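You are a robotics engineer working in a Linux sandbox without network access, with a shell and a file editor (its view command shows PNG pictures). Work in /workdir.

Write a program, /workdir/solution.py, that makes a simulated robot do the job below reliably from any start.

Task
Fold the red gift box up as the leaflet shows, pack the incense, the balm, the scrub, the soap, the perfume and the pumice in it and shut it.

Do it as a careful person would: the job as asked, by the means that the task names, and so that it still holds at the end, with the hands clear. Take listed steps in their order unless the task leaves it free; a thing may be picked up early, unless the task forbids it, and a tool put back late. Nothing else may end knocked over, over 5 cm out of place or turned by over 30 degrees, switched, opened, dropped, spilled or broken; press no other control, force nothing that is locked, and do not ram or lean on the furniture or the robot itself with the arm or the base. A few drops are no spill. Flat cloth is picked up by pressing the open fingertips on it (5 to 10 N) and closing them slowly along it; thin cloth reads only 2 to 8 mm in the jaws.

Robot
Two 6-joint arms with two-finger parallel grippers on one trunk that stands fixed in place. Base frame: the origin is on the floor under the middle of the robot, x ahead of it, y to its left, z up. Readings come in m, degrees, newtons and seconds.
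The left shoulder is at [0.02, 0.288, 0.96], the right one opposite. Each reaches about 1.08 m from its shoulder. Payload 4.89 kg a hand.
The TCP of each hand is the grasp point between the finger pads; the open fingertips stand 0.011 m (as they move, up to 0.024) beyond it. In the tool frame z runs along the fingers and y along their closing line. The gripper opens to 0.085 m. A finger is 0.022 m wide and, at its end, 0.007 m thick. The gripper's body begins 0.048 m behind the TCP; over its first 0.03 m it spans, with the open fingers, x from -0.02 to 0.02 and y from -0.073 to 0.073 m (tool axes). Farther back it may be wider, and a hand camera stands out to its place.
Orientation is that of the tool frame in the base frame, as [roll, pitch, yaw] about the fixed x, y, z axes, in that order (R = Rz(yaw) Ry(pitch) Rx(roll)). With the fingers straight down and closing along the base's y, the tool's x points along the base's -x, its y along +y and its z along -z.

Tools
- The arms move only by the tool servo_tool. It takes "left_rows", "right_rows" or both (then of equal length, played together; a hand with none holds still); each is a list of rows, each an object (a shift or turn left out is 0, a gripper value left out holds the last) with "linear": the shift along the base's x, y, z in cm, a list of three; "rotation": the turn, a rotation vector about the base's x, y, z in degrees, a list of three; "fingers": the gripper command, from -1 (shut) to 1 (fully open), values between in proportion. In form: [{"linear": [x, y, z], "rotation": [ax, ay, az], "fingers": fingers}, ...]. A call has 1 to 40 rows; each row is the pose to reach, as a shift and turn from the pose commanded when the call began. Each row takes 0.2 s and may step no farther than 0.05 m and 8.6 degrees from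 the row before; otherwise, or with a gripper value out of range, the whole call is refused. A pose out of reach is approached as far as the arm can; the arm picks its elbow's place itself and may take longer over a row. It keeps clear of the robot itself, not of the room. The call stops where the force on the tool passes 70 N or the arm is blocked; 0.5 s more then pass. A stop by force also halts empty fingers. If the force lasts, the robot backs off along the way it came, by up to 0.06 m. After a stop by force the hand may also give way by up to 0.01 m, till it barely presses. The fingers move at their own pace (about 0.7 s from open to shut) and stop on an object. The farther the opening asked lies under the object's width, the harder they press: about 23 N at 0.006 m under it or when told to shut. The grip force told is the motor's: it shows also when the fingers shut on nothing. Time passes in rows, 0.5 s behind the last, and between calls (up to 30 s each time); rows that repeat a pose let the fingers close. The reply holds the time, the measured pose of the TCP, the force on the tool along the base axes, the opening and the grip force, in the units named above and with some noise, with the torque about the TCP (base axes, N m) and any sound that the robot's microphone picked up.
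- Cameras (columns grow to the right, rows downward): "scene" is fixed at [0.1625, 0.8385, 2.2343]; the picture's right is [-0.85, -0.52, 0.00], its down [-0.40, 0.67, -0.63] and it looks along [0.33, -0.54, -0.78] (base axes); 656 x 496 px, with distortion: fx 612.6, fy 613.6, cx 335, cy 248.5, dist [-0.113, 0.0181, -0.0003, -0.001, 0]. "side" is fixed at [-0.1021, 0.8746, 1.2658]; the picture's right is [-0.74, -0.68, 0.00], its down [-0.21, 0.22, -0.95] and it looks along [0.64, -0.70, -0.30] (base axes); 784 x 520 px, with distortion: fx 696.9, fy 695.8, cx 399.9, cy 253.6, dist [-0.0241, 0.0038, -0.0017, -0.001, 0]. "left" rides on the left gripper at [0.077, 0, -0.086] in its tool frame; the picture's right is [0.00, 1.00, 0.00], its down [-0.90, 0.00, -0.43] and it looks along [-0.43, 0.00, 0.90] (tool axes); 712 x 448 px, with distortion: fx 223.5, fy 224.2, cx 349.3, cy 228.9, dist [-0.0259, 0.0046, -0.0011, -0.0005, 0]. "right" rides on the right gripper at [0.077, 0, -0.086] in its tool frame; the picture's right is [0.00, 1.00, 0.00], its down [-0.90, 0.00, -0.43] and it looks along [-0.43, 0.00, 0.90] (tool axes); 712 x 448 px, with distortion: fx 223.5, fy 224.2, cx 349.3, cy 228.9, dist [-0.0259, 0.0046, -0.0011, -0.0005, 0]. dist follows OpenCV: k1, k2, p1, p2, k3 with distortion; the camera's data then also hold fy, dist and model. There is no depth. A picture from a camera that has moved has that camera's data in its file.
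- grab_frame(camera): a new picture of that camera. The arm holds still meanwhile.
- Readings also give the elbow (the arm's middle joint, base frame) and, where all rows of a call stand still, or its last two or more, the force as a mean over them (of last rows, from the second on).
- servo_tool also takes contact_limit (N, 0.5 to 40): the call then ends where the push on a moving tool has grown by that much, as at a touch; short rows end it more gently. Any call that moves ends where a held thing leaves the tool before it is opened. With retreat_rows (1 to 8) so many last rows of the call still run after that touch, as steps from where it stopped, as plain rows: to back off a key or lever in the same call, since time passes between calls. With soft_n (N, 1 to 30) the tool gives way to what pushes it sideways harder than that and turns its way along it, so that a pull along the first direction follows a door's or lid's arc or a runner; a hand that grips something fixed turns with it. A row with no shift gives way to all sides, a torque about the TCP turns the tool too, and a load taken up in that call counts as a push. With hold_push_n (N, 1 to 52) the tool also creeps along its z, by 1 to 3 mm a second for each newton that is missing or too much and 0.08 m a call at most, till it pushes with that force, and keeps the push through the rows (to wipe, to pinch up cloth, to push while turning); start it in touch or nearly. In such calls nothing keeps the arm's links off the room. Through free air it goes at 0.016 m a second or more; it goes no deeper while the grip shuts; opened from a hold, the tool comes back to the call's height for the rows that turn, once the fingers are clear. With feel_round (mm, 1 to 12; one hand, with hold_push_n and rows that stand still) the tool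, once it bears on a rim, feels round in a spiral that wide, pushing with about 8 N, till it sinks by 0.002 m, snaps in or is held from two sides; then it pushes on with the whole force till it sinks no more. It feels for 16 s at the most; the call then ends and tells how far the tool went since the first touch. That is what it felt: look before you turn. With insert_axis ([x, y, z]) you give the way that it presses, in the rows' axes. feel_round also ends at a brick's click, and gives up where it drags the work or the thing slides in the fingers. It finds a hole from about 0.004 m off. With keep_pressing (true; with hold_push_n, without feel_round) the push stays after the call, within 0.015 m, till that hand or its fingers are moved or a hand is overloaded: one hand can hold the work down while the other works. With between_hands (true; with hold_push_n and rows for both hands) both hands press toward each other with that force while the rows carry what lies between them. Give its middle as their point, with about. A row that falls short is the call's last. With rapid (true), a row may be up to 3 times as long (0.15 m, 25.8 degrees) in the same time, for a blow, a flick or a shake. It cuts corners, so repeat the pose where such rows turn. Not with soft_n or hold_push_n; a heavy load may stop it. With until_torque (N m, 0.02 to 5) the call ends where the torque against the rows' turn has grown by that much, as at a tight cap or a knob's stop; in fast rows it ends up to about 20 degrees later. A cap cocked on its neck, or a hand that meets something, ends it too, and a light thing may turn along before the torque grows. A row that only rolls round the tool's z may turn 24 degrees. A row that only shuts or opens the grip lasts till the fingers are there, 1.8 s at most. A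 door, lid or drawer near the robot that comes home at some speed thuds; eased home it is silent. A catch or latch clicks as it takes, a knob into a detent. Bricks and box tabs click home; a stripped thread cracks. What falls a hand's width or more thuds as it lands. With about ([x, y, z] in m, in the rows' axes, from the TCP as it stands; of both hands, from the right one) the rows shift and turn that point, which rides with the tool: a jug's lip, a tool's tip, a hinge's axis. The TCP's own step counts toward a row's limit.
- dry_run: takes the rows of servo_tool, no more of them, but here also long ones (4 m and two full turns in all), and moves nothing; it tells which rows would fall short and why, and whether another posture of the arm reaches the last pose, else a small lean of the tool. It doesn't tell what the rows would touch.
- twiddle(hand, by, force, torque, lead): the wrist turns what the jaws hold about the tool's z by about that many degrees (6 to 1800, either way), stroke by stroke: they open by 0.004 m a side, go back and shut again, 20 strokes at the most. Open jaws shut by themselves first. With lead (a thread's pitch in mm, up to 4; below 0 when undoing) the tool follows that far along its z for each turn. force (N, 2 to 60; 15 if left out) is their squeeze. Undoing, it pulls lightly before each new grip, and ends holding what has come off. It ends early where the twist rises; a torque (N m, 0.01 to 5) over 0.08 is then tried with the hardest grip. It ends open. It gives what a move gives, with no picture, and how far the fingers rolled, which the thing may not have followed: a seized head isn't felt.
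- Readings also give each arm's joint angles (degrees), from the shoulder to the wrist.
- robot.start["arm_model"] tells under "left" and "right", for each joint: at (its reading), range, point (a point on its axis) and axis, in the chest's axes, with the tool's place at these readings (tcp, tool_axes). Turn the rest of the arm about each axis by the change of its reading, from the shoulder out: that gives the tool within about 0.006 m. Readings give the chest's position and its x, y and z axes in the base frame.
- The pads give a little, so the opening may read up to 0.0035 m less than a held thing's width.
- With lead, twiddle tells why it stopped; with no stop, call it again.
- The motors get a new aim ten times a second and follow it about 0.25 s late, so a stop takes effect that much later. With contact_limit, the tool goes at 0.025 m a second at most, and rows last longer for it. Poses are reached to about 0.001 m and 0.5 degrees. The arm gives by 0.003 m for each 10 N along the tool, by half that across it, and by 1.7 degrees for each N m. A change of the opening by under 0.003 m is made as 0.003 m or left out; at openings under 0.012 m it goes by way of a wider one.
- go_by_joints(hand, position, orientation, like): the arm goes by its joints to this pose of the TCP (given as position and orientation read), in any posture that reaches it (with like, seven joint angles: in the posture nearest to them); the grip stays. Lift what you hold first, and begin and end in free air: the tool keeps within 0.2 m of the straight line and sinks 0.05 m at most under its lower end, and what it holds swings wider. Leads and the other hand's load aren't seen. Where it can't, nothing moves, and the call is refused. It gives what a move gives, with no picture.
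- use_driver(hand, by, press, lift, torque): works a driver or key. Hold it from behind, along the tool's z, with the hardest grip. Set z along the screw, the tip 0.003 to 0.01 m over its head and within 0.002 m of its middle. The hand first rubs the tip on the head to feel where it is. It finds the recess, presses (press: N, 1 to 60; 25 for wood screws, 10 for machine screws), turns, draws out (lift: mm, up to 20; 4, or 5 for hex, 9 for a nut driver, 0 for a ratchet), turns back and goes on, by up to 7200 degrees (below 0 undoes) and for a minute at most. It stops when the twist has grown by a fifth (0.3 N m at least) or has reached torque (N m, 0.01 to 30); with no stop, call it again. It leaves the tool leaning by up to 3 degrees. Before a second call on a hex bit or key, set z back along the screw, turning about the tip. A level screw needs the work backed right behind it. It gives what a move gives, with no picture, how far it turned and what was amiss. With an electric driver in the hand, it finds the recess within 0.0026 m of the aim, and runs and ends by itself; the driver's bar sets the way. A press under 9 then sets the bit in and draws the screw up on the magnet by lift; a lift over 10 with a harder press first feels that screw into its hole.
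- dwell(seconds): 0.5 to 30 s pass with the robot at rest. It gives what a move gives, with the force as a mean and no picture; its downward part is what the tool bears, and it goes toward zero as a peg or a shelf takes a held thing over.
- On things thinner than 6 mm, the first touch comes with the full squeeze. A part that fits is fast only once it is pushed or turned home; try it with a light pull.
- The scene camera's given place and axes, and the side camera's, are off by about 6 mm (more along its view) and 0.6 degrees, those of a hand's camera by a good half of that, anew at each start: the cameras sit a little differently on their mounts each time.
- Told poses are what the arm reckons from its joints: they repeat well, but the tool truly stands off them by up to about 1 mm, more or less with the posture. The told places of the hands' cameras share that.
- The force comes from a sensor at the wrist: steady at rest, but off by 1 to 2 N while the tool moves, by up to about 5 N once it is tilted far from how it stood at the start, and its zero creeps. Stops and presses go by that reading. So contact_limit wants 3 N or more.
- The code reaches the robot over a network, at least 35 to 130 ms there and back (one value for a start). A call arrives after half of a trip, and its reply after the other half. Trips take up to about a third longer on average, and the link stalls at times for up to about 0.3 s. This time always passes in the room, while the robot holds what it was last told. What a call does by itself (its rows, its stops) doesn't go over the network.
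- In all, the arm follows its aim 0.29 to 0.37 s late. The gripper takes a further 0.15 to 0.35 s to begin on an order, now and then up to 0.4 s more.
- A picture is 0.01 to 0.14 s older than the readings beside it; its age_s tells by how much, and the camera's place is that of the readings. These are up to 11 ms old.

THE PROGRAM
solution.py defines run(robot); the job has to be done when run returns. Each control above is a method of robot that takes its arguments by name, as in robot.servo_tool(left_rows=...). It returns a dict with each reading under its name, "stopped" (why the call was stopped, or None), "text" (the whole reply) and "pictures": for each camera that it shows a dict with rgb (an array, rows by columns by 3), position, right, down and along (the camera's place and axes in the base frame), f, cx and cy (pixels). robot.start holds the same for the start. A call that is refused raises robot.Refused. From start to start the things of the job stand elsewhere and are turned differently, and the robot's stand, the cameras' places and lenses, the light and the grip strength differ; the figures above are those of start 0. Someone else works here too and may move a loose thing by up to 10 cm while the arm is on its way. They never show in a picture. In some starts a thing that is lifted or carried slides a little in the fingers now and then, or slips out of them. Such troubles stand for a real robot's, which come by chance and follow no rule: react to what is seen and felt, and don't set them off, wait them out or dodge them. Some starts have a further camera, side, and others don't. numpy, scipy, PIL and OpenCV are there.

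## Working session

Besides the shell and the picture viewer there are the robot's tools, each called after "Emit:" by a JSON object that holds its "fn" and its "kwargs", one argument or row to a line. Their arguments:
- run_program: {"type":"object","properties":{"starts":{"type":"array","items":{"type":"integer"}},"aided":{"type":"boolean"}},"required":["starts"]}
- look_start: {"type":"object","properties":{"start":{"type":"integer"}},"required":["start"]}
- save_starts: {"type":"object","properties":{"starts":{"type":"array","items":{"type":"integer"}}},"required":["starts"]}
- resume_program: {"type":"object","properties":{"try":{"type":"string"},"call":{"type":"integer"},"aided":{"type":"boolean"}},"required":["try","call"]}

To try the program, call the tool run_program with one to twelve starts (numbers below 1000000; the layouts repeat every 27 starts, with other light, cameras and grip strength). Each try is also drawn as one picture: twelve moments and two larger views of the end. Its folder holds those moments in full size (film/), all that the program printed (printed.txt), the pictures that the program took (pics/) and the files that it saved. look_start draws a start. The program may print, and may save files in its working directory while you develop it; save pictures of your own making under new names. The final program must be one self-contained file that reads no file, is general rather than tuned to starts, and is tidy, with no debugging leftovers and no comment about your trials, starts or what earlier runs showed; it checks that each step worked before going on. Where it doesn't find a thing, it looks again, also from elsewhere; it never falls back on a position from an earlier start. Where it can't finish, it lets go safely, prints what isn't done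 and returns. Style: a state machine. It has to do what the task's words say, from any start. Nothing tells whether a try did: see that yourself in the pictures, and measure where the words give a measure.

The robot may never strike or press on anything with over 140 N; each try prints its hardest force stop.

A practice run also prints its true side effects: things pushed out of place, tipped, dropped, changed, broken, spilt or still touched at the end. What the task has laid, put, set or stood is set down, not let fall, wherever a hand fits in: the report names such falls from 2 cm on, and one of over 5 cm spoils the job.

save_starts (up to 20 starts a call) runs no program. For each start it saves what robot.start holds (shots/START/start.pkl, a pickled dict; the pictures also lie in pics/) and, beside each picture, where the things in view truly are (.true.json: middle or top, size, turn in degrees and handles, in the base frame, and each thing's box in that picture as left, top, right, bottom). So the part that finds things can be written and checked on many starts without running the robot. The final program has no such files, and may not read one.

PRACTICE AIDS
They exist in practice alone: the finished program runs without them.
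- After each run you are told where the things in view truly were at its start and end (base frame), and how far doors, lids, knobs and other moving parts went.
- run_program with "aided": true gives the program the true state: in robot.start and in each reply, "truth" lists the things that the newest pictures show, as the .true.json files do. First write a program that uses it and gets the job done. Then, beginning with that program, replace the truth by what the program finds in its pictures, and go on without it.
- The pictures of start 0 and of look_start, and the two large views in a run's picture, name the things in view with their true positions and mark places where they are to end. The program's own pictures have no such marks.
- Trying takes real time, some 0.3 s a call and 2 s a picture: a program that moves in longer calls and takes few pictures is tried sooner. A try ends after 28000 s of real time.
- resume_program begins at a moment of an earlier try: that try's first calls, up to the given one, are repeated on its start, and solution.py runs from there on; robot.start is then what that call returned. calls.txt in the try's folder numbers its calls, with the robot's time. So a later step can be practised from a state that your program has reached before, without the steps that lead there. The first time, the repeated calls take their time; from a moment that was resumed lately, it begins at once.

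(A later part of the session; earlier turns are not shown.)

```bash
cd /workdir && sed -n 960,1400p solution.py
```

```text
    def let_go(self, hand):
        self.arms.pressing.pop(hand, None)
        self.arms.arrive(hand, shifted(self.arms.aim[hand], 0.03 * UP), step=0.015)

    def feel_table(self):
        """The table's height, by a touch on the floor panel."""
        arms, box, hand = self.arms, self.box, self.back
        c, s = cs(12)
        self.over(hand, tips_at(box.at(0.03, 0.03, 0.035), tool_axes(-UP * c + AHEAD * s, -AHEAD), 0.0))
        if not arms.touch(hand, -0.06 * UP):
            raise Trouble("the table was not felt")
        arms.lean_on(hand, -UP, 5, 3000, 0.006)
        z = tips_of(arms.measured(hand))[2] - 0.7 * HALF_FINGER * s - CARD
        self.let_go(hand)
        return z

    def drag(self, goal):
        """Slide the box toward a place with fingertips pressed on it. They slip a little, so they go farther."""
        box, arms, table = self.box, self.arms, self.scene.table
        flat = (-0.11, -0.06, -0.02) if box.angles["front wall"] < 5 else (-0.02,)
        spots = {self.front: [(u, v) for v in flat for u in (0, 0.035, 0.07)],
                 self.back: [(u, v) for v in (0.24, 0.20) for u in (0, -0.035, 0.035)]}
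        for hand in spots:
            poses = [tips_at(box.at(u, v, CARD + 0.008), tool_axes(-UP, box.U), 0.0) for u, v in spots[hand]]
            poses = [pose for pose in poses if pose.p[0] > table.edge + 0.015 and arms.reaches(hand, pose, table.ends)]
            if not poses:
                raise Trouble("the %s hand can't reach the box" % hand)
            self.over(hand, poses[0])
            self.press(hand, 9, 3300)
        arms.pressing.clear()
        self.slide(spots, 1.2 * (goal.origin - box.origin), 1.3 * (goal.heading - box.heading))
        arms.move_both({hand: [shifted(arms.aim[hand], z * UP) for z in (0.005, 0.02, 0.05)] for hand in spots})
        self.scene.box = goal

    def tow(self, goal):
        """Slide the locked tray to a place by its double front wall."""
        box, arms, hand = self.box, self.arms, self.front
        tilt, hinge = turn(np.cross(UP, box.V), box.angles["floor"]), box.at(0, FLOOR_V, CARD / 2)
        wall, rise = hinge + tilt @ (box.at(0, WALL_TOP / 2 - FLOOR_V, 0.036) - hinge), tilt @ UP
        pose = tips_at(wall, tool_axes(-rise, box.U), 0.035)
        self.over(hand, shifted(pose, 0.025 * rise))
        if arms.touch(hand, -0.025 * rise):
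            raise Trouble("a finger came down on the front wall")
        arms.grip(hand, 0.0)
        arms.move(hand, arms.aim[hand], rest=1)
        if not 0.006 < arms.measured(hand).w < 0.013:
            raise Trouble("the front wall is not between the fingers")
        self.slide([hand], goal.origin - box.origin, goal.heading - box.heading)
        arms.grip(hand, pose.w)
        arms.arrive(hand, shifted(arms.aim[hand], 0.05 * rise))
        self.scene.box = goal

    def slide(self, hands, shift, spin):
        """Move hands as one, by a shift and a turn about the box's middle."""
        def carried(pose, t):
            R = turn(UP, t * spin)
            return Pose(middle + t * shift + R @ (pose.p - middle), R @ pose.R, pose.w)

        middle, way = self.box.origin, np.linalg.norm(shift) + 0.25 * abs(np.radians(spin))
        shares = steps(0, 1, 0.012 / max(way, 0.024))
        self.arms.move_both({hand: [carried(self.arms.aim[hand], t) for t in shares] for hand in hands}, rest=1)

    def lift_flat(self, hand, flap, press):
        """Lift a flap off the table: one finger raises its edge by friction, the other slips below. Gives the angle."""
        arms = self.arms
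        above = flap.pose(flap.contact(0, -0.007, -0.006), flap.contact(0, -0.013, -0.006))
        self.over(hand, above)
        arms.move(hand, shifted(above, -0.0055 * UP), rest=3)
        lower = 0.0005 - arms.lean_on(hand, -UP, 5, 3300, 0.005)
        if lower > 0.002:
            raise Trouble("the %s hand came down on something" % hand)
        beside = shifted(above, (lower - 0.0057) * UP)
        arms.move(hand, beside, shifted(beside, -0.005 * flap.out), rest=3)
        outward = 0.002 - arms.lean_on(hand, -flap.out, 8, 3300, 0.010)
        flap.hinge = flap.hinge + UP * lower + flap.out * outward
        lift = np.degrees(0.0062 / flap.length)

        def edge(angle, by):
            return flap.contact(angle, by, 0)

        angles = np.array([0, 0, 1, 2, 3]) * lift / 3
        arms.move(hand, *[flap.pose(edge(angle, press), edge(0, press - 0.006)) for angle in angles], rest=2)
        path = [flap.pose(edge(lift, press), edge(0, by)) for by in steps(press - 0.006, press, 0.002)]
        path += [flap.pose(edge(lift, by), edge(0, press)) for by in steps(press, press - 0.006, 0.002)]
        for angle in steps(lift, 4 * lift, lift / 2):
            lag = 0.006 * (4 - angle / lift) / 3
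            path.append(flap.pose(flap.contact(angle, press - lag, 0.006 - lag), flap.contact(angle, press, 0.006)))
        arms.move(hand, *path, rest=2)
        return 4 * lift

    def swing(self, hand, flap, start, goal, press, depth=0.006, lean=(0, 0, 0)):
        """Push a flap round to an angle, and follow it as it springs back."""
        def pose(angle, press):
            inward = np.interp(angle, [60, 100], [depth, 0.010])
            return flap.both(angle, press, inward, np.interp(angle, [0, 100, 160], lean))

        size = np.degrees(0.005 / flap.length)
        path = [pose(angle, np.interp(angle, [30, 60], [press, 0.002])) for angle in steps(start, goal, size)]
        self.arms.move(hand, *path, rest=2)
        path = [pose(angle, 0) for angle in steps(goal, springs_back(goal) - 6, 2 * size)]
        self.arms.arrive(hand, *path, shifted(path[-1], 0.008 * flap.out + 0.015 * UP))

    def fold_flat(self, hand, flap, angle, goal, press):
        """Fold a flap that lies on the table, or stands at `angle` from an earlier fold."""
        if angle < 15:
            start = self.lift_flat(hand, flap, press)
        else:
            start = angle - 15
            self.over(hand, flap.both(start, -0.003, 0.006))
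        self.swing(hand, flap, start, goal, press)

    def slip_under(self, hand, flap, lean, standoff):
        """Bring leaning fingertips below an edge that sticks out beyond the table."""
        below = flap.both(0, 0, 0.012, lean)
        self.over(hand, shifted(below, standoff * flap.out))
        self.arms.move(hand, below, step=0.008)

    def fold_overhang(self, hand, flap, goal, lean=36, standoff=0.022):
        """Fold a flap that sticks out beyond the table's edge, from below."""
        self.slip_under(hand, flap, lean, standoff)
        self.swing(hand, flap, 0, goal, 0.001, 0.012, (lean, 20, 0))

    def fold_ear(self, hand, su, sv):
        """Shut fingers stand behind the ear and turn with it about its upright crease."""
        box, arms = self.box, self.arms
        c, s = cs(8)
        axis, inward = UP * c + su * box.U * s, UP * s - su * box.U * c
        hinge = box.at(su * FLOOR_U, sv * EAR_V, 0.007)

        def pose(angle):
            c, s = cs(angle)
            ear, behind = sv * box.V * c + inward * s, sv * box.V * s - inward * c
            R = tool_axes(-axis, behind + 0.25 * sv * box.V * (angle < 5))
            return tips_at(hinge + 0.036 * ear + (HALF_FINGER + CARD / 2) * behind, R, 0.0)

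        self.over(hand, shifted(pose(0), 0.044 * su * box.U))
        arms.move(hand, pose(0), step=0.008)
        arms.move(hand, *[pose(angle) for angle in steps(0, 170, 7.6)], rest=2)
        arms.move(hand, *[pose(angle) for angle in steps(170, 80, 7.6)])
        arms.arrive(hand, *[shifted(pose(80), 0.015 * sv * box.V + z * UP) for z in (0, 0.06)])

    def hold_side(self, hand):
        """Grip the far side upright, with the inner fingertip pressing on the floor panel."""
        box, arms = self.box, self.arms
        c, s = cs(25)
        R = turn(box.V, 2 * np.sign(np.cross(box.V, UP) @ box.U)) @ tool_axes(-UP * c - box.V * s, box.V)
        self.over(hand, tips_at(box.at(-FLOOR_U - 0.002, 0.02, CARD + 0.008 + HALF_FINGER * s), R, 0.055))
        arms.arrive(hand, tips_at(box.at(-FLOOR_U + 0.0005, 0.02, CARD + 0.008 + HALF_FINGER * s), R, 0.0))
        if not 0.001 < arms.measured(hand).w < 0.006:
            raise Trouble("the side is not between the fingers")
        arms.lean_on(hand, -UP, 16, 2500, 0.006)
        arms.pressing[hand] = arms.aim[hand]
        self.confirm(hand)

    def roll_front(self, hand):
        """Stand the front wall up, roll the inner wall over the ears, and pinch the two together."""
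        box, arms, opening = self.box, self.arms, 0.042
        wall = Flap(box.at(0.005, -FLOOR_V, CARD / 2), -box.V, WALL + WALL_TOP + INNER_WALL, box.U, -box.V, opening)
        top = Flap(wall.hinge + WALL * UP, -box.V, WALL_TOP + INNER_WALL, box.U, -box.V, opening)
        self.over(hand, wall.both(22, 0, 0.010))
        arms.move(hand, *[wall.both(angle, 0.001, 0.010) for angle in steps(22, 90, 4)], rest=2)
        arms.move(hand, *[top.both(angle, 0.002, 0.010) for angle in steps(90, 174, 5)], rest=2)
        start = arms.aim[hand]
        pivot = start.p + box.U * (opening + PAD) / 2 + 0.007 * box.V
        turns = [turn(np.cross(box.U, box.V), angle) for angle in steps(0, 90, 7.5)]
        arms.move(hand, *[Pose(pivot + R @ (start.p - pivot), R @ start.R, opening) for R in turns], rest=2)
        u = box.local(arms.aim[hand].p)[0]
        for outside, z, w in ((0.006, 0.012, opening), (0.002, 0.014, 0.030), (0.002, 0.016, 0.020),
                              (0.002, 0.018, 0.011), (-0.0034, 0.019, 0.0), (-0.0034, 0.014, 0.0)):
            arms.move(hand, tips_at(box.at(u, w / 2 - FLOOR_V - outside, z), arms.aim[hand].R, w), step=0.004, rest=4)
        if not 0.006 < arms.measured(hand).w < 0.013:
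            raise Trouble("the double wall is not between the fingers")

    def seat_tabs(self, hand, pincher):
        """Press the pinched wall down until its tabs are in the floor's slots."""
        box, arms = self.box, self.arms
        arms.pressing.pop(hand, None)
        arms.move(hand, shifted(arms.aim[hand], 0.006 * UP)._replace(w=0.03), rest=3)
        arms.arrive(hand, shifted(arms.aim[hand], 0.07 * UP))
        c, s = cs(25)
        ridge = tips_at(box.at(-0.075, -FLOOR_V + 0.007, 0.058), tool_axes(-UP * c - box.V * s, box.V), 0.0)
        arms.arrive(hand, shifted(ridge, 0.025 * UP), ridge)
        for _ in range(4):
            arms.lean_on(hand, -UP, 10, 2500, 0.008)
        for _ in range(3):
            arms.move(pincher, shifted(arms.aim[pincher], -0.004 * UP), rest=3)
        arms.move(pincher, shifted(arms.aim[pincher], 0.012 * UP), rest=3)
        arms.grip(pincher, 0.02)
        arms.arrive(pincher, shifted(arms.aim[pincher], 0.08 * UP))
        arms.arrive(hand, shifted(arms.aim[hand], 0.05 * UP))

    def swing_lid(self, hand, holder):
        """Swing the back wall up and the lid over, and stay on it. The other hand holds the box by its rim."""
        box, arms, (c, s) = self.box, self.arms, cs(40)
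        self.over(holder, tips_at(box.at(0.0, -FLOOR_V - 0.001, 0.060), tool_axes(-UP * c + box.V * s, -box.V), 0.0))
        self.press(holder, 20, 1800)
        wall = Flap(box.at(0, FLOOR_V, CARD / 2), box.V, FLAP_V - FLOOR_V, box.U, box.V, 0.0)
        lid = Flap(wall.hinge + WALL * UP, box.V, FLAP_V - LID_V, box.U, box.V, 0.0)
        start = np.clip(box.angles["back wall"] + box.angles["lid"] - 10, 5, 20)
        path = [wall.both(angle, 0, min(angle / 1000, 0.02), 25) for angle in np.r_[start, steps(start, 90, 4)]]
        self.over(hand, shifted(path[0], 0.03 * box.V))
        box.angles.update({"back wall": 55, "lid": 42})  # where they spring to if they are let go
        path += [lid.both(angle, 0, np.interp(angle, [110, 150], [0.02, 0.08]), 25) for angle in steps(90, 150, 3)]
        arms.move(hand, *path, rest=2)
        arms.pressing.clear()
        arms.move(holder, shifted(arms.aim[holder], 0.015 * UP), shifted(arms.aim[holder], 0.02 * UP - 0.06 * box.V))

    def cradle(self, ajar, bent):
        """The pose with one fingertip on the lid and the other on its flap, for given angles of the two."""
        box, (c, s), (bc, bs) = self.box, cs(ajar), cs(bent)
        back, outer = box.V * c - UP * s, box.V * s + UP * c
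        crease = box.at(0, FLOOR_V, CARD / 2 + WALL) - (FLAP_V - LID_V) * back
        on_flap = CARD / 2 * (outer * bc - back * bs) - 0.023 * (back * bc + outer * bs)
        drop = CARD / 2 - on_flap @ outer
        along = np.sqrt(CRADLE ** 2 - drop ** 2)
        middle = crease + on_flap + (outer * drop + back * along) / 2
        return tips_at(middle, tool_axes(back * drop - outer * along, box.U), CRADLE)

    def tuck(self, hand, backer):
        """One hand backs the box; the other bends the flap in, takes the lid down with it and presses it flush."""
        box, arms, (c, s) = self.box, self.arms, cs(25)
        self.over(hand, self.cradle(38, 50))
        arms.move(hand, *[self.cradle(ajar, 55) for ajar in steps(38, 25, 3)], rest=2)
        R = tool_axes(-UP * c - box.V * s, box.V)
        behind = tips_at(box.at(0, FLOOR_V + CARD, 0.042) + HALF_FINGER * R[:, 0], R, 0.0)
        arms.move(backer, shifted(arms.aim[backer], 0.015 * UP), shifted(arms.aim[backer], 0.03 * UP + 0.07 * box.V))
        self.over(backer, shifted(behind, 0.02 * box.V))
        arms.move(backer, behind, step=0.005, rest=2)
        for angles in TUCK:
            arms.move(hand, self.cradle(*angles), step=0.003, rest=2, contact_limit=14)
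        upright = tips_at(box.at(0, -0.044 - CRADLE / 2, 0.078), tool_axes(-UP, box.U), CRADLE)
        arms.move(hand, upright, swing=5, rest=2)
        arms.touch(hand, (WALL - 0.078) * UP, limit=12)
        if box.local(tips_of(arms.measured(hand)))[2] > WALL + CARD + 0.005:
            raise Trouble("the lid doesn't go down")
        arms.move(backer, shifted(arms.aim[backer], 0.02 * box.V), shifted(arms.aim[backer], 0.05 * box.V + 0.1 * UP))
        arms.arrive(hand, shifted(arms.aim[hand], 0.06 * UP), step=0.01)


def springs_back(angle):
    """About where a crease comes to rest after it was bent to an angle."""
    return 0.57 * (angle - 9)


# --- Packing ----------------------------------------------------------------------------------------------------------

Grasp = namedtuple("Grasp", "hand spin lean width upright")  # spin: from the item's length to the camera's side
# Where each item is meant to lie on the floor panel, and by how much it may be moved from there.
SLOTS = {"incense": (-0.055, 0.022), "balm": (0.0, 0.030), "scrub": (0.055, 0.022),
         "soap": (-0.049, -0.034), "perfume": (0.0, -0.031), "pumice": (0.049, -0.034)}
SLOT_SHIFTS = [0] + [sign * shift for shift in (0.003, 0.007, 0.015, 0.03, 0.055, 0.08, 0.105) for sign in (1, -1)]
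WIDE, NARROW = 0.022, 0.006  # how much wider than an item the fingers open
EMPTY = 0.012  # fingers that shut farther hold no item


def grasps_of(name):
    """The ways to hold an item. Only the upright ones fit into the box; the others reach farther."""
    kind, skews = KINDS[name], range(-30, 46, 15) if is_tin(name) else (0, -12, 12)
    for quarter, skew, lean in itertools.product(range(4), skews, range(-30, 41, 10)):
        width = kind.length if quarter % 2 else kind.width
        upright = -10 <= lean <= 20 and width == kind.width and (is_tin(name) or not skew)
        yield Grasp(None, 90 * quarter + skew, lean, width, upright)


def grasp_pose(item, grasp, room):
    """The pose that holds an item, with the fingers open by `room`. They lean only about their closing line."""
    side, (c, s) = np.r_[cs(item.yaw + grasp.spin), 0], cs(grasp.lean)
    R = tool_axes(-UP * c + side * s, side)
    tips = item.p + 0.014 * UP + R[:, 2] * (0.008 - HALF_FINGER * abs(s)) / c
    return tips_at(tips, R, grasp.width)._replace(w=grasp.width + room)


def clearance(pose, points):
    """How far points stay from the hand's fingers, body and camera."""
    x, y, z = ((points - tips_of(pose)) @ pose.R).T
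    y, back = np.abs(y), -z
    outer = pose.w / 2 + np.interp(back, [0.015, 0.051, 0.09], [PAD, 0.031, 0.055])
    fingers = [np.abs(x) - np.interp(back, [0.03, 0.06, 0.1], [HALF_FINGER, 0.02, 0.04]), y - outer, z]
    camera = [np.abs(x - 0.06) - 0.04, y - 0.03, 0.075 - back]
    return min(np.max(part, axis=0).min(initial=1.0) for part in (fingers, camera))


class Packer:
    """Picks items up and sets them down."""

    def __init__(self, arms, scene):
        self.arms, self.scene = arms, scene
        self.held = None

    def reaches(self, hand, pose, box):
        """Whether the arm gets to a pose and back, clear of the room beyond the table's ends and of the raised lid."""
        arms, ends = self.arms, np.add(self.scene.table.ends, (0.035, -0.02))
        if not all(arms.reaches(hand, shifted(pose, by), ends) for by in (0, 0.04 * UP, -0.09 * pose.R[:, 2])):
            return False
        return cKDTree(box.edges()).query(arms.forearm(hand, pose))[0].min() > 0.08

    def park(self, *hands):
        """Take hands up and out of the way."""
        arms, level = self.arms, self.scene.table.z
        poses = {hand: overview_pose(hand, 0, level) for hand in hands}
        paths = {hand: arms.way_over(hand, pose, level + 0.25)
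                 for hand, pose in poses.items() if np.linalg.norm(pose.p - arms.aim[hand].p) > 0.01}
        if paths:
            arms.move_both(paths)

    def grasp_for(self, item, box, upright=False):
        """The best way to take an item, and how wide to open; None if there is none."""
        points, options = self.scene.obstacles(item.name, box), []
        nearer = "left" if item.p[1] > 0 else "right"
        points = points[np.linalg.norm(points[:, :2] - item.p[:2], axis=1) < 0.2]
        for grasp, room in itertools.product(grasps_of(item.name), (WIDE, WIDE / 2)):
            gap = clearance(grasp_pose(item, grasp, room), points)
            if gap > -0.008 and (grasp.upright or not upright):
                skewed = grasp.spin % 90 > 0 and not is_tin(item.name)
                cost = abs(grasp.lean) / 10 + 4 * (not grasp.upright) + 3 * skewed + 2 * (room < WIDE)
                cost += 1000 * max(0.005 - gap, 0) + 0.5 * cs(item.yaw + grasp.spin)[0]
                options += [(cost + 6 * (hand != nearer), grasp._replace(hand=hand), room) for hand in HANDS]
        for _, grasp, room in sorted(options, key=lambda option: option[0]):
            if self.reaches(grasp.hand, grasp_pose(item, grasp, room), box):
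                return grasp, room
        return None

    def level_between(self, a, b):
        """How high a hand with an item has to pass between two points."""
        edges = self.scene.box.edges()
        line = np.linspace(a[:2], b[:2], 12)
        near = np.linalg.norm(edges[:, None, :2] - line, axis=2).min(axis=1) < 0.07
        return max(edges[near, 2].max(initial=0), self.scene.table.z + 0.018) + 0.047

    def low_way(self, hand, pose):
        """Poses that carry a load to above a pose, no higher than the things below require."""
        rows = [self.arms.aim[hand]] + self.arms.rows_through(hand, self.arms.way_over(hand, pose, 0))
        levels = [self.level_between(a.p, b.p) for a, b in zip(rows[:1] + rows, rows[1:] + rows[-1:])]
        levels = np.minimum(np.maximum.accumulate(levels), np.maximum.accumulate(levels[::-1])[::-1])
        return [at_height(row, level) for row, level in zip(rows, levels)]

    def hover(self, name):
        """Bring a hand over an item, until its camera finds the item where the hand expects it."""
        arms, scene = self.arms, self.scene
        for _ in range(4):
            item = scene.items[name]
            plan = self.grasp_for(item, scene.box)
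            if not plan:
                raise Trouble("the %s can't be reached" % name)
            grasp, room = plan
            pose = grasp_pose(item, grasp, room)
            pose = shifted(pose, -0.09 * pose.R[:, 2])
            self.park(*(hand for hand in HANDS if hand != grasp.hand))
            level = self.level_between(arms.aim[grasp.hand].p, pose.p) + 0.03
            arms.arrive(grasp.hand, *arms.way_over(grasp.hand, pose, level))
            found = scene.sight(grasp.hand, name)
            if not found:
                raise Trouble("the %s is not where it was" % name)
            twist = (found.yaw - item.yaw + 90) % 180 - 90
            scene.items[name] = found._replace(yaw=item.yaw + twist)
            if np.linalg.norm(found.p - item.p) < 0.008 and abs(twist) < 8:
                return grasp, room
        raise Trouble("the %s doesn't stay in one place" % name)

    def take(self, name, grasp, room):
        """Feel down round an item, shut the fingers on it and lift it."""
        arms, hand = self.arms, grasp.hand
        pose = grasp_pose(self.scene.items[name], grasp, room)
        arms.arrive(hand, shifted(pose, -0.09 * pose.R[:, 2]), shifted(pose, -0.06 * pose.R[:, 2]))
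        if arms.touch(hand, pose.p - arms.aim[hand].p, limit=6, step=0.005):
            if np.linalg.norm(arms.aim[hand].p - pose.p) > 0.005:
                raise Trouble("a finger came down on something at the %s" % name)
            arms.move(hand, shifted(pose, 0.003 * UP))
        arms.grip(hand, 0.0)
        arms.move(hand, arms.aim[hand], rest=1)
        widths = [grasp.width] + [KINDS[name].height] * (name in self.scene.fallen)
        if not any(-0.006 < arms.measured(hand).w - width < 0.003 for width in widths):
            arms.grip(hand, pose.w)
            raise Trouble("the %s is not between the fingers" % name)
        arms.carrying, self.held = True, (name, grasp)
        arms.move(hand, shifted(arms.aim[hand], 0.03 * UP), step=0.015)

    def set_down(self, item, grasp, slid=0.016):
        """Carry what the hand holds to where `item` is to lie, feel it onto the ground and let go.

        It may have `slid` down in the fingers; a touch that comes sooner still is one on something else."""
        arms, hand = self.arms, grasp.hand
        pose = grasp_pose(item, grasp, NARROW)
        arms.arrive(hand, *self.low_way(hand, pose._replace(w=0.0)))
        if arms.measured(hand).w < EMPTY:
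            raise Trouble("the %s has slipped from the fingers" % item.name)
        early = arms.touch(hand, pose.p + 0.006 * UP - arms.aim[hand].p, limit=6, step=0.005)
        if not early and not arms.touch(hand, -0.02 * UP, limit=4, step=0.002):
            raise Trouble("the %s met no ground" % item.name)
        if arms.aim[hand].p[2] > pose.p[2] + slid:
            raise Trouble("the %s came down on something" % item.name)
        arms.grip(hand, pose.w)
        arms.carrying, self.held = False, None
        self.scene.items[item.name] = item
        arms.arrive(hand, *[shifted(arms.aim[hand], -back * pose.R[:, 2]) for back in (0.03, 0.09)], step=0.015)

    def put_back(self):
        """What a hand still holds goes back to where it was taken from; what it has lost is noted as fallen."""
        arms, scene, (name, grasp) = self.arms, self.scene, self.held
        arms.carrying = False
        arms.move(grasp.hand, arms.aim[grasp.hand], rest=6)
        arms.carrying = arms.measured(grasp.hand).w > EMPTY
        if arms.carrying:
            self.set_down(scene.items[name], grasp, slid=np.inf)
        else:
            scene.items[name] = scene.items[name]._replace(p=np.append(arms.aim[grasp.hand].p[:2], scene.table.z))
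            scene.fallen.add(name)
            self.held = None

    def spot_for(self, name, grasp, in_the_way, is_handy):
        """The nearest free place on the table where an item is out of the way and handy."""
        box, table = self.scene.box, self.scene.table
        item, points = self.scene.items[name], self.scene.obstacles(name, box)
        grid = Grid((table.edge + 0.06, table.ends[0] + 0.07), (table.edge + 0.4, table.ends[1] - 0.07), 0.015)
        spots = grid.xy.reshape(-1, 2)
        gaps = cKDTree(points[:, :2]).query(spots)[0]
        order = np.argsort(np.linalg.norm(spots - item.p[:2], axis=1) + 3 * np.maximum(0.075 - gaps, 0))
        for spot in spots[order][gaps[order] > 0.045]:
            moved = item._replace(p=np.append(spot, table.z))
            if not in_the_way(moved, 0.02):
                for yaw in item.yaw + np.array([0, 30, -30, 60, -60, 90, -90, 135, -135, 180]):
                    moved = moved._replace(yaw=yaw)
                    pose = grasp_pose(moved, grasp, NARROW)
                    if clearance(pose, points) > 0.01 and self.reaches(grasp.hand, pose, box):
                        if all(is_handy(shifted(moved, by * AHEAD)) for by in (0.02, 0)):
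                            return moved
        raise Trouble("there is no free place for the %s" % name)

    def slot_for(self, name, grasp):
        """Where the item goes in the box: its slot, or the nearest place with room for it and the hand; else None."""
        box = self.scene.box
        points = self.scene.obstacles(name, box)
        points = points[np.linalg.norm(points[:, :2] - box.origin[:2], axis=1) < 0.25]
        tree, options = cKDTree(points[points[:, 2] < box.origin[2] + 0.03, :2]), []
        for du, dv, quarter in itertools.product(SLOT_SHIFTS, SLOT_SHIFTS, range(4)):
            place = box.at(SLOTS[name][0] + du, SLOTS[name][1] + dv, CARD)
            item = Item(name, place, box.heading + 90 * quarter - grasp.spin, 1.0)
            if is_inside(box, item, 0.0):
                gap = min(clearance(grasp_pose(item, grasp, NARROW), points) + 0.002,
                          tree.query(item_rim(item)[:, :2])[0].min())
                if gap > 0.002 and tree.query(item.p[:2])[0] > KINDS[name].width / 2 + 0.002:
```

```bash
cd /workdir && sed -n 1400,1820p solution.py
```

```text
                if gap > 0.002 and tree.query(item.p[:2])[0] > KINDS[name].width / 2 + 0.002:
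                    cost = np.hypot(du, dv) + 0.05 * (quarter % 2 != is_tin(name)) + 3 * max(0.005 - gap, 0)
                    options.append((cost, item))
        for _, item in sorted(options, key=lambda option: option[0]):
            if self.reaches(grasp.hand, grasp_pose(item, grasp, NARROW), box):
                return item
        return None


def is_inside(box, item, slack):
    """Whether an item lies on the floor panel, within the part that the lid's wings and flap leave free."""
    return (np.abs(box.local(item_rim(item))) < np.add((0.087, 0.062, 0.03), slack)).all()


# --- The job ----------------------------------------------------------------------------------------------------------

TABLE_HEIGHT = 0.75  # a usual one, for the first look
TRIES = 4
# How the panels stand when the box is ready to be packed.
FOLDED = {**{name: 90 for name in PANELS if not name.endswith(("tab", "lid"))}, **ON_FLOOR, "flap": 50}
STATES = {"survey": "finding the box and the six things",
          "clear": "moving things out of the box's way",
          "align": "sliding the box to where it is worked on",
          "calibrate": "measuring the blank",
          "far_side": "folding up the far side",
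          "near_side": "folding up the near side",
          "back_ears": "folding in the back ears",
          "front_ears": "folding in the front ears",
          "front_wall": "raising the front wall",
          "lock": "locking the inner wall",
          "back_wall": "raising the back wall",
          "far_wing": "folding in the lid's far wing",
          "near_wing": "folding in the lid's near wing",
          "flap": "folding in the lid's flap",
          "tray_down": "standing the box on its floor again",
          "pack": "packing the six things",
          "inspect": "checking that nothing is left out",
          "shut": "shutting the lid"}


class Job:
    """The state machine: each state is a method that checks its own result and returns the next state."""

    def __init__(self, robot):
        self.arms = Arms(robot)
        self.scene = Scene(robot, self.arms)
        self.folder, self.packer = Folder(self.arms, self.scene), Packer(self.arms, self.scene)
        self.troubles = (Trouble, robot.Refused, ValueError, cv2.error)  # the last two: nothing to fit in a picture
        self.failures, self.visits, self.packed = Counter(), Counter(), []
        self.resume = "calibrate"  # the state that follows a survey
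        self.fresh = False  # whether the hands have stayed above the box since the last look

    box = property(lambda self: self.scene.box)

    def run(self, state="survey"):
        while state:
            try:
                self.visits[state] += 1
                state = getattr(self, state)()
            except self.troubles as trouble:
                state = self.after_trouble(state, trouble)

    def after_trouble(self, state, trouble):
        """Let go, and tell the state to go on with: the same again, a new survey, or none."""
        print("Trouble in %s: %s" % (STATES[state], trouble))
        self.failures[state, len(self.packed)] += 1
        worn_out = self.failures[state, len(self.packed)] >= TRIES * (2 if state in ("clear", "pack") else 1)
        if not any(self.tries_to_withdraw() for _ in range(TRIES)) or worn_out:
            names = list(STATES)
            pending = [STATES[name] for name in names[names.index(self.resume if state in names[:3] else state):]]
            print("Not done: %s. Packed: %s." % ("; ".join(pending), ", ".join(self.packed) or "nothing"))
            return None
        if isinstance(trouble, Astray) or state in ("pack", "inspect"):
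            self.resume = "pack" if self.scene.folded and self.loose_items() else state
            return "survey"
        return "survey" if state == "clear" else state

    def tries_to_withdraw(self):
        try:
            self.withdraw()
        except self.troubles as trouble:
            print("Trouble in letting go: %s" % trouble)
            return False
        return True

    def withdraw(self):
        """Put back what is held, open fingers that pinch card, and rise clear of everything."""
        arms = self.arms
        arms.pressing.clear()
        self.fresh = False
        if self.packer.held:
            self.packer.put_back()
        for hand in HANDS:
            arms.sync(hand)
            if arms.measured(hand).w > arms.aim[hand].w + 0.002:
                arms.grip(hand, arms.measured(hand).w + 0.012)
            if self.scene.box and arms.aim[hand].p[2] < self.folder.safe_level():
                arms.touch(hand, UP * (self.folder.safe_level() - arms.aim[hand].p[2]), limit=30, step=0.01)
        apart = (arms.aim["left"].p - arms.aim["right"].p) * (1, 1, 0)
        if np.linalg.norm(apart) < 0.25:
            ways = {"left": 0.06 * unit(apart), "right": -0.06 * unit(apart)}
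            arms.move_both({hand: [shifted(arms.aim[hand], way)] for hand, way in ways.items()})

    # Looking

    def overview(self, number):
        """A picture from each hand, high over the table."""
        level = self.scene.table.z if self.scene.table else TABLE_HEIGHT
        poses = {hand: overview_pose(hand, number, level) for hand in HANDS}
        paths = {hand: self.arms.way_over(hand, pose, pose.p[2] - 0.1) for hand, pose in poses.items()}
        self.arms.move_both(paths, rest=3)
        self.fresh = False
        return [self.scene.view(hand) for hand in HANDS]

    def locate(self, doubted=()):
        """Find the box again from above, and the angles of the panels named."""
        if self.scene.folded:
            views = self.overview(0)
        else:
            views = self.folder.views_from({hand: self.folder.lookout(hand) for hand in HANDS})
        self.scene.track(views, doubted)
        self.fresh = True

    def along_edge(self, inset, angles):
        """A box that lies along the table's front edge, with the middle of its floor `inset` from it."""
        table, sign = self.scene.table, -np.sign(self.box.V[1])
        return Box([table.edge + inset, 0.04 * sign, table.z], -90 * sign, angles)

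    def work_place(self):
        """Along the table's front edge, with the near flaps beyond it; once it is folded, wholly on the table."""
        return self.along_edge(0.12 if self.scene.folded else 0.052, self.box.angles)

    def is_placed(self, tolerance):
        goal, folded = self.work_place(), self.scene.folded
        misses = [np.abs(self.box.at(0, v) - goal.at(0, v))[:2] for v in (-FLOOR_V, FLOOR_V if folded else FLAP_V)]
        return (np.max(misses, axis=0) < tolerance * np.array([1.5 if folded else 1, 2])).all()

    def begin(self, *doubted):
        """Every step on the box starts from a fresh look, with both hands above it."""
        if not self.fresh:
            self.locate(doubted)
        self.fresh = False
        if not self.is_placed(0.02 if self.scene.rocks or self.scene.folded else 0.012):
            raise Astray("the box lies away from its place")

    def check(self, **expected):
        """Look whether panels stand as they should: each is given with its likely, least and greatest angle."""
        expected = {name.replace("_", " "): angles for name, angles in expected.items()}
        self.box.angles.update({name: angles[0] for name, angles in expected.items()})
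        self.locate(expected)
        for name, (_, least, most) in expected.items():
            if not least <= self.box.angles[name] <= most:
                raise Trouble("the %s stands at %.0f degrees" % (name, self.box.angles[name]))

    def in_the_way(self, item, margin=0.0):
        """Whether an item lies where the box slides along, or where the fingers work round it."""
        box, goal, rim = self.box, self.work_place(), item_rim(item)
        u, v, _ = goal.local(rim).T
        if not self.scene.folded and ((u > -0.195 - margin) & (v > -0.232 - margin) & (v < 0.37 + margin)).any():
            return True
        gaps = []
        for t in np.linspace(0, 1, 9):
            heading = box.heading + t * (goal.heading - box.heading)
            moved = Box(box.origin + t * (goal.origin - box.origin), heading, box.angles)
            hulls = [cv2.convexHull(np.float32(panel[:, :2])) for panel in moved.corners()]
            gaps.append(min(-cv2.pointPolygonTest(hull, tuple(item.p[:2]), True) for hull in hulls))
        reach = np.linalg.norm((rim - item.p)[:, :2], axis=1).max() + 0.015 + margin
        return min(gaps) < (reach if margin else min(reach, gaps[0] - 0.002))

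    def loose_items(self):
        return [name for name in KINDS if name not in self.packed]

    def is_handy(self, item):
        """Whether an item can be taken upright when the box stands ready to be packed."""
        box = self.along_edge(0.12, self.box.angles if self.scene.folded else {**self.box.angles, **FOLDED})
        return self.packer.grasp_for(item, box, upright=True) is not None

    def blocking_items(self):
        """The items that lie in the way, and those that are easier to get at before the lid stands up."""
        def is_awkward(item):
            return not self.scene.folded and not self.is_handy(item) and self.packer.grasp_for(item, self.box)

        items = [self.scene.items[name] for name in self.loose_items()]
        items = [item for item in items if not (self.scene.folded and self.box.covers(item.p))]
        return [item.name for item in items if self.in_the_way(item) or is_awkward(item)]

    # States

    def survey(self):
        """Find the box, the table's edges and the loose items; further tries look from other places."""
        scene, count = self.scene, len(self.packed)
        again = self.failures["survey", count]
        first = 2 * (again + (self.failures["clear", count] + self.failures["pack", count]) // 2)
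        views = self.overview(first)
        if self.resume == "calibrate" and (again or not scene.table):
            scene.box, scene.table = find_blank(views, TABLE_HEIGHT), None
            self.box.origin[2] = self.folder.feel_table()
        scene.track(views)
        views += self.overview(first + 1)
        if scene.track(views[2:]) > 0.03:
            raise Trouble("the box has moved")
        scene.table = scene.table or Table(views, self.box)
        scene.find_items(views + [scene.view("scene")], self.loose_items())
        return "clear" if self.blocking_items() else "align"

    def clear(self):
        if self.visits["clear"] > 3 * TRIES:
            raise Trouble("things keep lying in the way")
        for name in self.blocking_items():
            grasp, room = self.packer.hover(name)
            self.shift_item(name, grasp, room)
        return "survey"

    def shift_item(self, name, grasp, room):
        spot = self.packer.spot_for(name, grasp, self.in_the_way, self.is_handy)
        self.packer.take(name, grasp, room)
        self.packer.set_down(spot, grasp)

    def align(self):
        for _ in range(8):
            if self.is_placed(0.007):
                return self.resume
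            (self.folder.tow if self.scene.locked else self.folder.drag)(self.work_place())
            self.locate()
        raise Trouble("the box doesn't follow the fingers")

    def calibrate(self):
        """Opposed views of the flat blank tell how the hands' cameras sit."""
        scene, views = self.scene, []
        for spin, u, z in ((90, -0.06, 0.12), (180, 0.04, 0.14), (-50, 0.07, 0.20), (0, 0, 0.17)):
            views += self.folder.views_from({hand: self.folder.lookout(hand, spin, u, z) for hand in HANDS})
        spreads = {"x": 0.01, "y": 0.01, "heading": 2}
        scene.box, agreeing = fit_outline(self.box, views, spreads, HANDS, bleed_spread=0.5)
        if agreeing < 0.8 * sum(len(view.outline_matches(self.box, 12)[0]) for view in views):
            raise Trouble("the views of the blank don't agree")
        table = Table(self.overview(0), self.box)
        if abs(table.edge - scene.table.edge) < 0.015:
            scene.table.edge = table.edge
        scene.calibrated, self.resume = True, "far_side"
        self.locate()
        return "align"

    def far_side(self):
        self.begin("far side")
        folder = self.folder
        folder.hold(folder.back, 0.03, 0.0, toward=35, lean=30)
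        box = self.box
        flap = Flap(box.at(-FLOOR_U, -0.035, CARD / 2), -box.U, WALL, -box.V, box.U)
        folder.fold_flat(folder.front, flap, box.angles["far side"], 150, 0.0025)
        folder.let_go(folder.back)
        self.check(far_side=(76, 60, 100))
        return "near_side"

    def near_side(self):
        self.begin("near side")
        folder = self.folder
        folder.hold(folder.back, -0.02, 0.02)
        box = self.box
        flap = Flap(box.at(FLOOR_U, -0.03, CARD / 2), box.U, WALL, -box.V, box.U, 0.0)
        folder.fold_overhang(folder.front, flap, 157)
        folder.let_go(folder.back)
        self.check(near_side=(78, 60, 100))
        return "back_ears"

    def fold_ears(self, end, hand, holder, sv):
        """Fold in the two ears at one end of the sides; `sv` is the sign of that end's v."""
        ears = {"far %s ear" % end: -1, "near %s ear" % end: 1}
        self.begin(*ears)
        self.folder.hold(holder, 0.0, -sv * 0.105, force=20)
        for name, su in ears.items():
            if self.box.angles[name] < 70:
                self.folder.fold_ear(hand, su, sv)
        self.folder.let_go(holder)
        self.check(**dict.fromkeys(ears, (88, 70, 110)))

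    def back_ears(self):
        self.fold_ears("back", self.folder.back, self.folder.front, 1)
        return "front_ears"

    def front_ears(self):
        self.fold_ears("front", self.folder.front, self.folder.back, -1)
        return "front_wall"

    def front_wall(self):
        self.begin("front wall")
        folder = self.folder
        folder.hold(folder.back, 0.0, 0.03)
        box = self.box
        flap = Flap(box.at(0, -FLOOR_V, CARD / 2), -box.V, WALL + WALL_TOP + INNER_WALL, box.U, -box.V)
        folder.fold_flat(folder.front, flap, box.angles["front wall"], 96, 0.002)
        folder.let_go(folder.back)
        self.check(front_wall=(44, 30, 85))
        return "lock"

    def lock(self):
        """With both sides pushed upright, the front wall is rolled over their ears and its tabs are pressed home."""
        self.begin("front wall")
        folder = self.folder
        folder.hold_side(folder.back)
        box = self.box
        near_side = Flap(box.at(FLOOR_U, -0.03, CARD / 2), box.U, WALL, -box.V, box.U, 0.0)
        folder.fold_flat(folder.front, near_side, 70, 90, 0.002)
        box.angles.update({"wall top": 38, "inner wall": 20})
        self.arms.clicks = 0
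        folder.roll_front(folder.front)
        folder.seat_tabs(folder.back, folder.front)
        if not self.arms.clicks:
            raise Trouble("the tabs didn't click home")
        self.scene.locked = ("front wall", "wall top", "inner wall", "far side", "near side",
                             "far front ear", "near front ear")
        box.angles.update(dict.fromkeys(self.scene.locked, 90.0))
        return "back_wall"

    def back_wall(self):
        self.begin("back wall")
        folder = self.folder
        folder.hold(folder.front, 0.0, 0.03)
        box, end = self.box, FLAP_V + FLAP
        u = max(0.068, box.at(0, end)[0] - self.scene.table.edge + 0.016)
        flap = Flap(box.at(u, FLOOR_V, CARD / 2), box.V, end - FLOOR_V, box.U, box.V, 0.0)
        folder.fold_overhang(folder.back, flap, 96, lean=20, standoff=0.03)
        folder.let_go(folder.front)
        self.check(back_wall=(33, 22, 50))
        self.scene.rocks = True
        return "far_wing"

    def far_wing(self):
        self.begin("far wing")
        folder = self.folder
        folder.hold_lid(0.02, 0.1865, toward=35, lean=30)
        box = self.box
        flap = Flap(box.at(-WING_U, 0.2215, CARD / 2), -box.U, WING, box.V, box.U)
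        folder.fold_flat(folder.back, flap, box.angles["far wing"], 178, 0.0025)
        folder.free_lid()
        self.check(far_wing=(92, 82, 110))
        return "near_wing"

    def near_wing(self):
        self.begin("near wing")
        folder = self.folder
        folder.hold_lid(-0.02, 0.18)
        box = self.box
        flap = Flap(box.at(WING_U, 0.2215, CARD / 2), box.U, WING, box.V, box.U, 0.0)
        folder.fold_overhang(folder.back, flap, 178)
        folder.free_lid()
        self.check(near_wing=(92, 82, 110))
        return "flap"

    def flap(self):
        self.begin("flap")
        folder = self.folder
        folder.hold_lid(-0.02, 0.18)
        box = self.box
        flap = Flap(box.at(-0.02, FLAP_V, CARD / 2), box.V, FLAP, box.U, box.V)
        folder.fold_flat(folder.back, flap, box.angles["flap"], 100, 0.003)
        folder.free_lid()
        self.check(flap=(51, 38, 70))
        return "tray_down"

    def tray_down(self):
        self.begin()
        if self.box.angles["floor"]:
            self.folder.lower_tray()
        self.check(back_wall=(32, 15, 50))
        self.scene.rocks, self.scene.folded, self.resume = False, True, "pack"
        return "survey"

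    def pack(self):
        """The next item goes into the box. One that has fallen into it and can't be got at is left as it lies."""
        name = self.loose_items()[0]
        self.begin()
        if self.failures["pack", len(self.packed)] < TRIES or not self.box.covers(self.scene.items[name].p):
            self.stow(name)
        self.packed.append(name)
        return "pack" if self.loose_items() else "inspect"

    def stow(self, name):
        """Lay an item in its slot, by way of a handier place if need be, until the hand's camera sees it there."""
        packer, scene = self.packer, self.scene
        for _ in range(TRIES):
            grasp, room = packer.hover(name)
            if is_inside(self.box, scene.items[name], 0.002):
                return
            slot = packer.slot_for(name, grasp) if grasp.upright else None
            if not slot:
                self.shift_item(name, grasp, room)
                continue
            packer.take(name, grasp, room)
            packer.set_down(slot, grasp)
            item = scene.sight(grasp.hand, name)
            if item and is_inside(self.box, item, 0.004):
                return
        raise Trouble("the %s is not in the box" % name)

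    def inspect(self):
        """Nothing may be left on the table when the lid is shut."""
        views = self.overview(0)
        self.scene.track(views)
        strays = self.scene.strays(views)
        self.packed = [name for name in self.packed if name not in strays]
        if strays:
            raise Trouble("the %s lies outside the box" % " and the ".join(strays))
        return "shut"

    def shut(self):
        self.begin("back wall", "lid")
        folder = self.folder
        if self.box.angles["back wall"] + self.box.angles["lid"] < 150:
            folder.swing_lid(folder.back, folder.front)
        folder.tuck(folder.front, folder.back)
        self.box.angles.update({"back wall": 87, "flap": 87})
        self.check(lid=(92, 84, 102))
        print("Done: the box is folded, packed and shut.")
        return None


def run(robot):
    Job(robot).run()
```

```bash
cd /workdir && cat dev/t28.py; cat dev/lib.py; ls runs/055_start217 runs/055_start221; cat runs/055_start217/printed.txt runs/055_start221/printed.txt
```

```text
from lib import *
d='/workdir/runs/055_start217/pics/'
job=load_job('/workdir/runs/052_start133/state_361.pkl'); sc=job.scene; sc.mounts.update(newmounts()); sc.items={}
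sc.box=Box([.753,.04,.74],-90,FOLDED); sc.table=Table([loadview(d+f+'.png',sc.mounts) for f in ('484_left','485_right','488_left','489_right')],sc.box); print(vars(sc.table))
ims=[]
for f in ('479_right','481_right','495_right'):
    v=loadview(d+f+'.png',sc.mounts,0.056); c=Colours(v,sc.table,sc.box); p=np.array([.806,-.434])
    it=sc.search('pumice',[c],p-.03,p+.03); print(f,it.p.round(3),round(it.yaw),'%.2f'%it.score)
    x,y=np.int32(v.project(np.r_[p,.75])); s=(slice(y-80,y+80),slice(x-110,x+110))
    a=np.uint8(v.rgb.clip(0,255))[s][:,:,::-1]; m=np.dstack([np.uint8(k[s])*255 for k in (c.masks['pumice'],c.masks['bare'],c.dark)]); ims.append(cv2.resize(np.vstack([a,m]),None,fx=1.4,fy=1.4))
    L=np.log(v.rgb); H=L[...,[0,2]]-L[...,1:2]
    for n,(dx,dy) in dict(table=(70,-60),shadow=(-50,0),body=(-16,0),label=(0,-15)).items(): print('   ',n,H[y+dy-2:y+dy+3,x+dx-1:x+dx+2].mean((0,1)).round(2),v.rgb[y+dy,x+dx].round(),end='')
    print()
cv2.imwrite('/tmp/v.png',np.hstack(ims))
import sys,glob,json,time
sys.path.insert(0,'/workdir/dev')
from base import loadcam
for f in sorted(glob.glob('/workdir/src/[a-h]_*.py')): exec(compile(open(f).read(),f,'exec'))
np.set_printoptions(precision=4,suppress=True,linewidth=200)
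def newmounts(): return {c:np.zeros(6) for c in ('left','right','scene','side')}
def loadview(f,mounts,opening=0.0): return View(f[:-4].split('_')[-1],loadcam(f),opening,mounts)
def shot_truth(s):
    T={}
    for f in glob.glob(f'/workdir/shots/{s%27}/pics/*.true.json'):
        d=json.load(open(f))
        for t in (d if isinstance(d,list) else d['things']): T[t['name'].replace('red gift box ','').replace('red gift ','')]=t
    return T
PIV={'right side':(.1015,0),'left side':(-.1015,0),'right front ear':(.1266,-.0783),'left front ear':(-.1266,-.0783),'right back ear':(.1266,.0783),'left back ear':(-.1266,.0783),'front wall':(0,-.0815),'wall top':(0,-.1306),'inner wall':(0,-.1374),'back wall':(0,.0815),'lid':(0,.1305),'lid flap':(0,.2835),'right lid wing':(.097,.2072),'left lid wing':(-.097,.2072)}
def true_box(T):
    b=T['box']; a=np.radians(b['yaw']); c=np.array(b['centre'][:2])
    N=[n for n in PIV if n in T and T[n]['pivot'][2]<0.7445]
    P=np.array([(0,0)]+[PIV[n] for n in N]); Q=np.array([c]+[T[n]['pivot'][:2] for n in N])
    res=lambda x: np.r_[(P@turn(UP,np.degrees(x[2]))[:2,:2].T+x[:2]-Q).ravel(),0.06*(x[2]-a)]
    x=least_squares(res,np.r_[c,a]).x
    return Box([x[0],x[1],0.74],np.degrees(x[2])+90)
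def draw(view,box,reach=3,k=2):
    im=cv2.resize(np.uint8(np.clip(view.rgb[:,:,::-1],0,255)),None,fx=k,fy=k,interpolation=cv2.INTER_CUBIC)
    for c in box.corners():
        cv2.polylines(im,[cv2.convexHull(np.int32(16*((view.project(c)+0.5)*k-0.5)))],True,(255,200,0),1,cv2.LINE_AA,4)
    for p in view.outline_matches(box,reach)[2]: cv2.circle(im,tuple(np.int32(16*((p+0.5)*k-0.5))),24,(0,255,0),-1,cv2.LINE_AA,4)
    return im
S12=(0,1,4,7,8,9,14,16,19,20,24,26)
import pickle
def load_state(f):
    st=pickle.load(open(f,'rb')); m=newmounts(); m.update(st['mounts']); tab=Table.__new__(Table); vars(tab).update(st['table'])
    return m,tab,Box(*st['box']),{k:Item(*v) for k,v in st['items'].items()}
class FakeRobot:
    Refused=RuntimeError
    def __init__(s,model):
        s.start=pickle.load(open('/workdir/shots/0/start.pkl','rb')); s.start['arm_model']=model
def load_job(f):
    st=pickle.load(open(f,'rb')); job=Job(FakeRobot(st['model'])); sc=job.scene
    m,sc.table,sc.box,sc.items=load_state(f); sc.mounts.update(m); sc.clutter=st['clutter']; sc.locked=st['locked']; job.packed=st['packed']; job.resume=st['resume']; sc.calibrated=st['resume']!='calibrate'; sc.rocks=st.get('rocks',False); sc.folded=st.get('folded',st['resume'] in ('pack','shut'))
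    return job
runs/055_start217:
calls.txt
film
film.png
pics
printed.txt
solution.py

runs/055_start221:
calls.txt
film
film.png
pics
printed.txt
solution.py
Trouble in packing the six things: the pumice is not where it was
Done: the box is folded, packed and shut.
Trouble in packing the six things: the soap is not between the fingers
Done: the box is folded, packed and shut.
```

```bash
cd /workdir/dev && sed -i 's/Box(\[.753,.04,.74\],-90,FOLDED)/Box([.753,.04,.74],-90).bent(FOLDED)/' t28.py && python3 t28.py; grep -n "" ../runs/055_start221/calls.txt | sed -n 430,560p | cut -c1-170
```

```text
{'z': np.float64(0.74), 'edge': np.float64(0.6272652273866363), 'ends': [np.float64(-0.5474490477199239), np.float64(0.6467110913684372)]}
479_right [ 0.806 -0.429  0.74 ] 99 0.46
    table [ 0.09 -0.22] [179. 164. 130.]    shadow [ 0.15 -0.3 ] [130. 111.  82.]    body [ 0.07 -0.2 ] [102.  95.  78.]    label [ 0.09 -0.2 ] [134. 122. 101.]
481_right [ 0.806 -0.43   0.74 ] 99 0.39
    table [ 0.1  -0.22] [176. 160. 129.]    shadow [ 0.14 -0.31] [125. 109.  80.]    body [ 0.08 -0.2 ] [96. 89. 73.]    label [ 0.09 -0.22] [129. 117.  92.]
495_right [ 0.806 -0.429  0.74 ] 99 0.43
    table [ 0.09 -0.23] [174. 159. 128.]    shadow [ 0.15 -0.31] [124. 108.  79.]    body [ 0.09 -0.19] [93. 86. 70.]    label [ 0.09 -0.19] [142. 131. 111.]
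430:430 993.3 s servo_tool
431:431 995.0 s servo_tool
432:432 996.3 s servo_tool
433:433 998.8 s servo_tool
434:434 998.8 s grab_frame
435:435 1004.0 s servo_tool
436:436 1004.0 s grab_frame
437:437 1004.1 s grab_frame
438:438 1009.0 s servo_tool
439:439 1009.0 s grab_frame
440:440 1011.0 s servo_tool
441:441 1014.4 s servo_tool
442:442 1016.5 s servo_tool
443:443 1017.7 s servo_tool
444:444 1018.8 s servo_tool
445:445 1025.8 s servo_tool
446:446 1029.1 s servo_tool
447:447 1030.8 s servo_tool
448:448 1032.1 s servo_tool
449:449 1034.6 s servo_tool
450:450 1034.7 s grab_frame
451:451 1039.8 s servo_tool
452:452 1039.8 s grab_frame
453:453 1039.9 s grab_frame
454:454 1047.5 s servo_tool
455:455 1047.5 s grab_frame
456:456 1047.6 s grab_frame
457:457 1053.7 s servo_tool
458:458 1055.3 s servo_tool
459:459 1057.2 s servo_tool
460:460 1062.0 s servo_tool
461:461 1070.7 s servo_tool
462:462 1071.6 s servo_tool
463:463 1072.9 s servo_tool
464:464 1078.7 s servo_tool
465:465 1080.8 s servo_tool
466:466 1082.1 s servo_tool
467:467 1085.8 s servo_tool
468:468 1088.0 s servo_tool
469:469 1089.7 s servo_tool
470:470 1091.4 s servo_tool
471:471 1093.1 s servo_tool
472:472 1094.8 s servo_tool
473:473 1096.5 s servo_tool
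474:474 1098.3 s servo_tool
475:475 1100.2 s servo_tool
476:476 1102.7 s servo_tool
477:477 1105.4 s servo_tool
478:478 1106.9 s servo_tool
479:479 1109.5 s servo_tool
480:480 1114.4 s servo_tool
481:481 1114.4 s grab_frame
482:482 1114.5 s grab_frame
```

View /tmp/v.png

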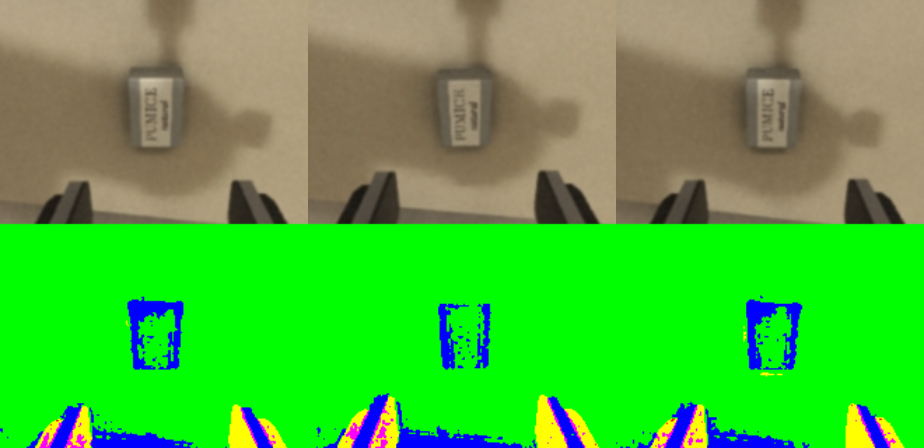

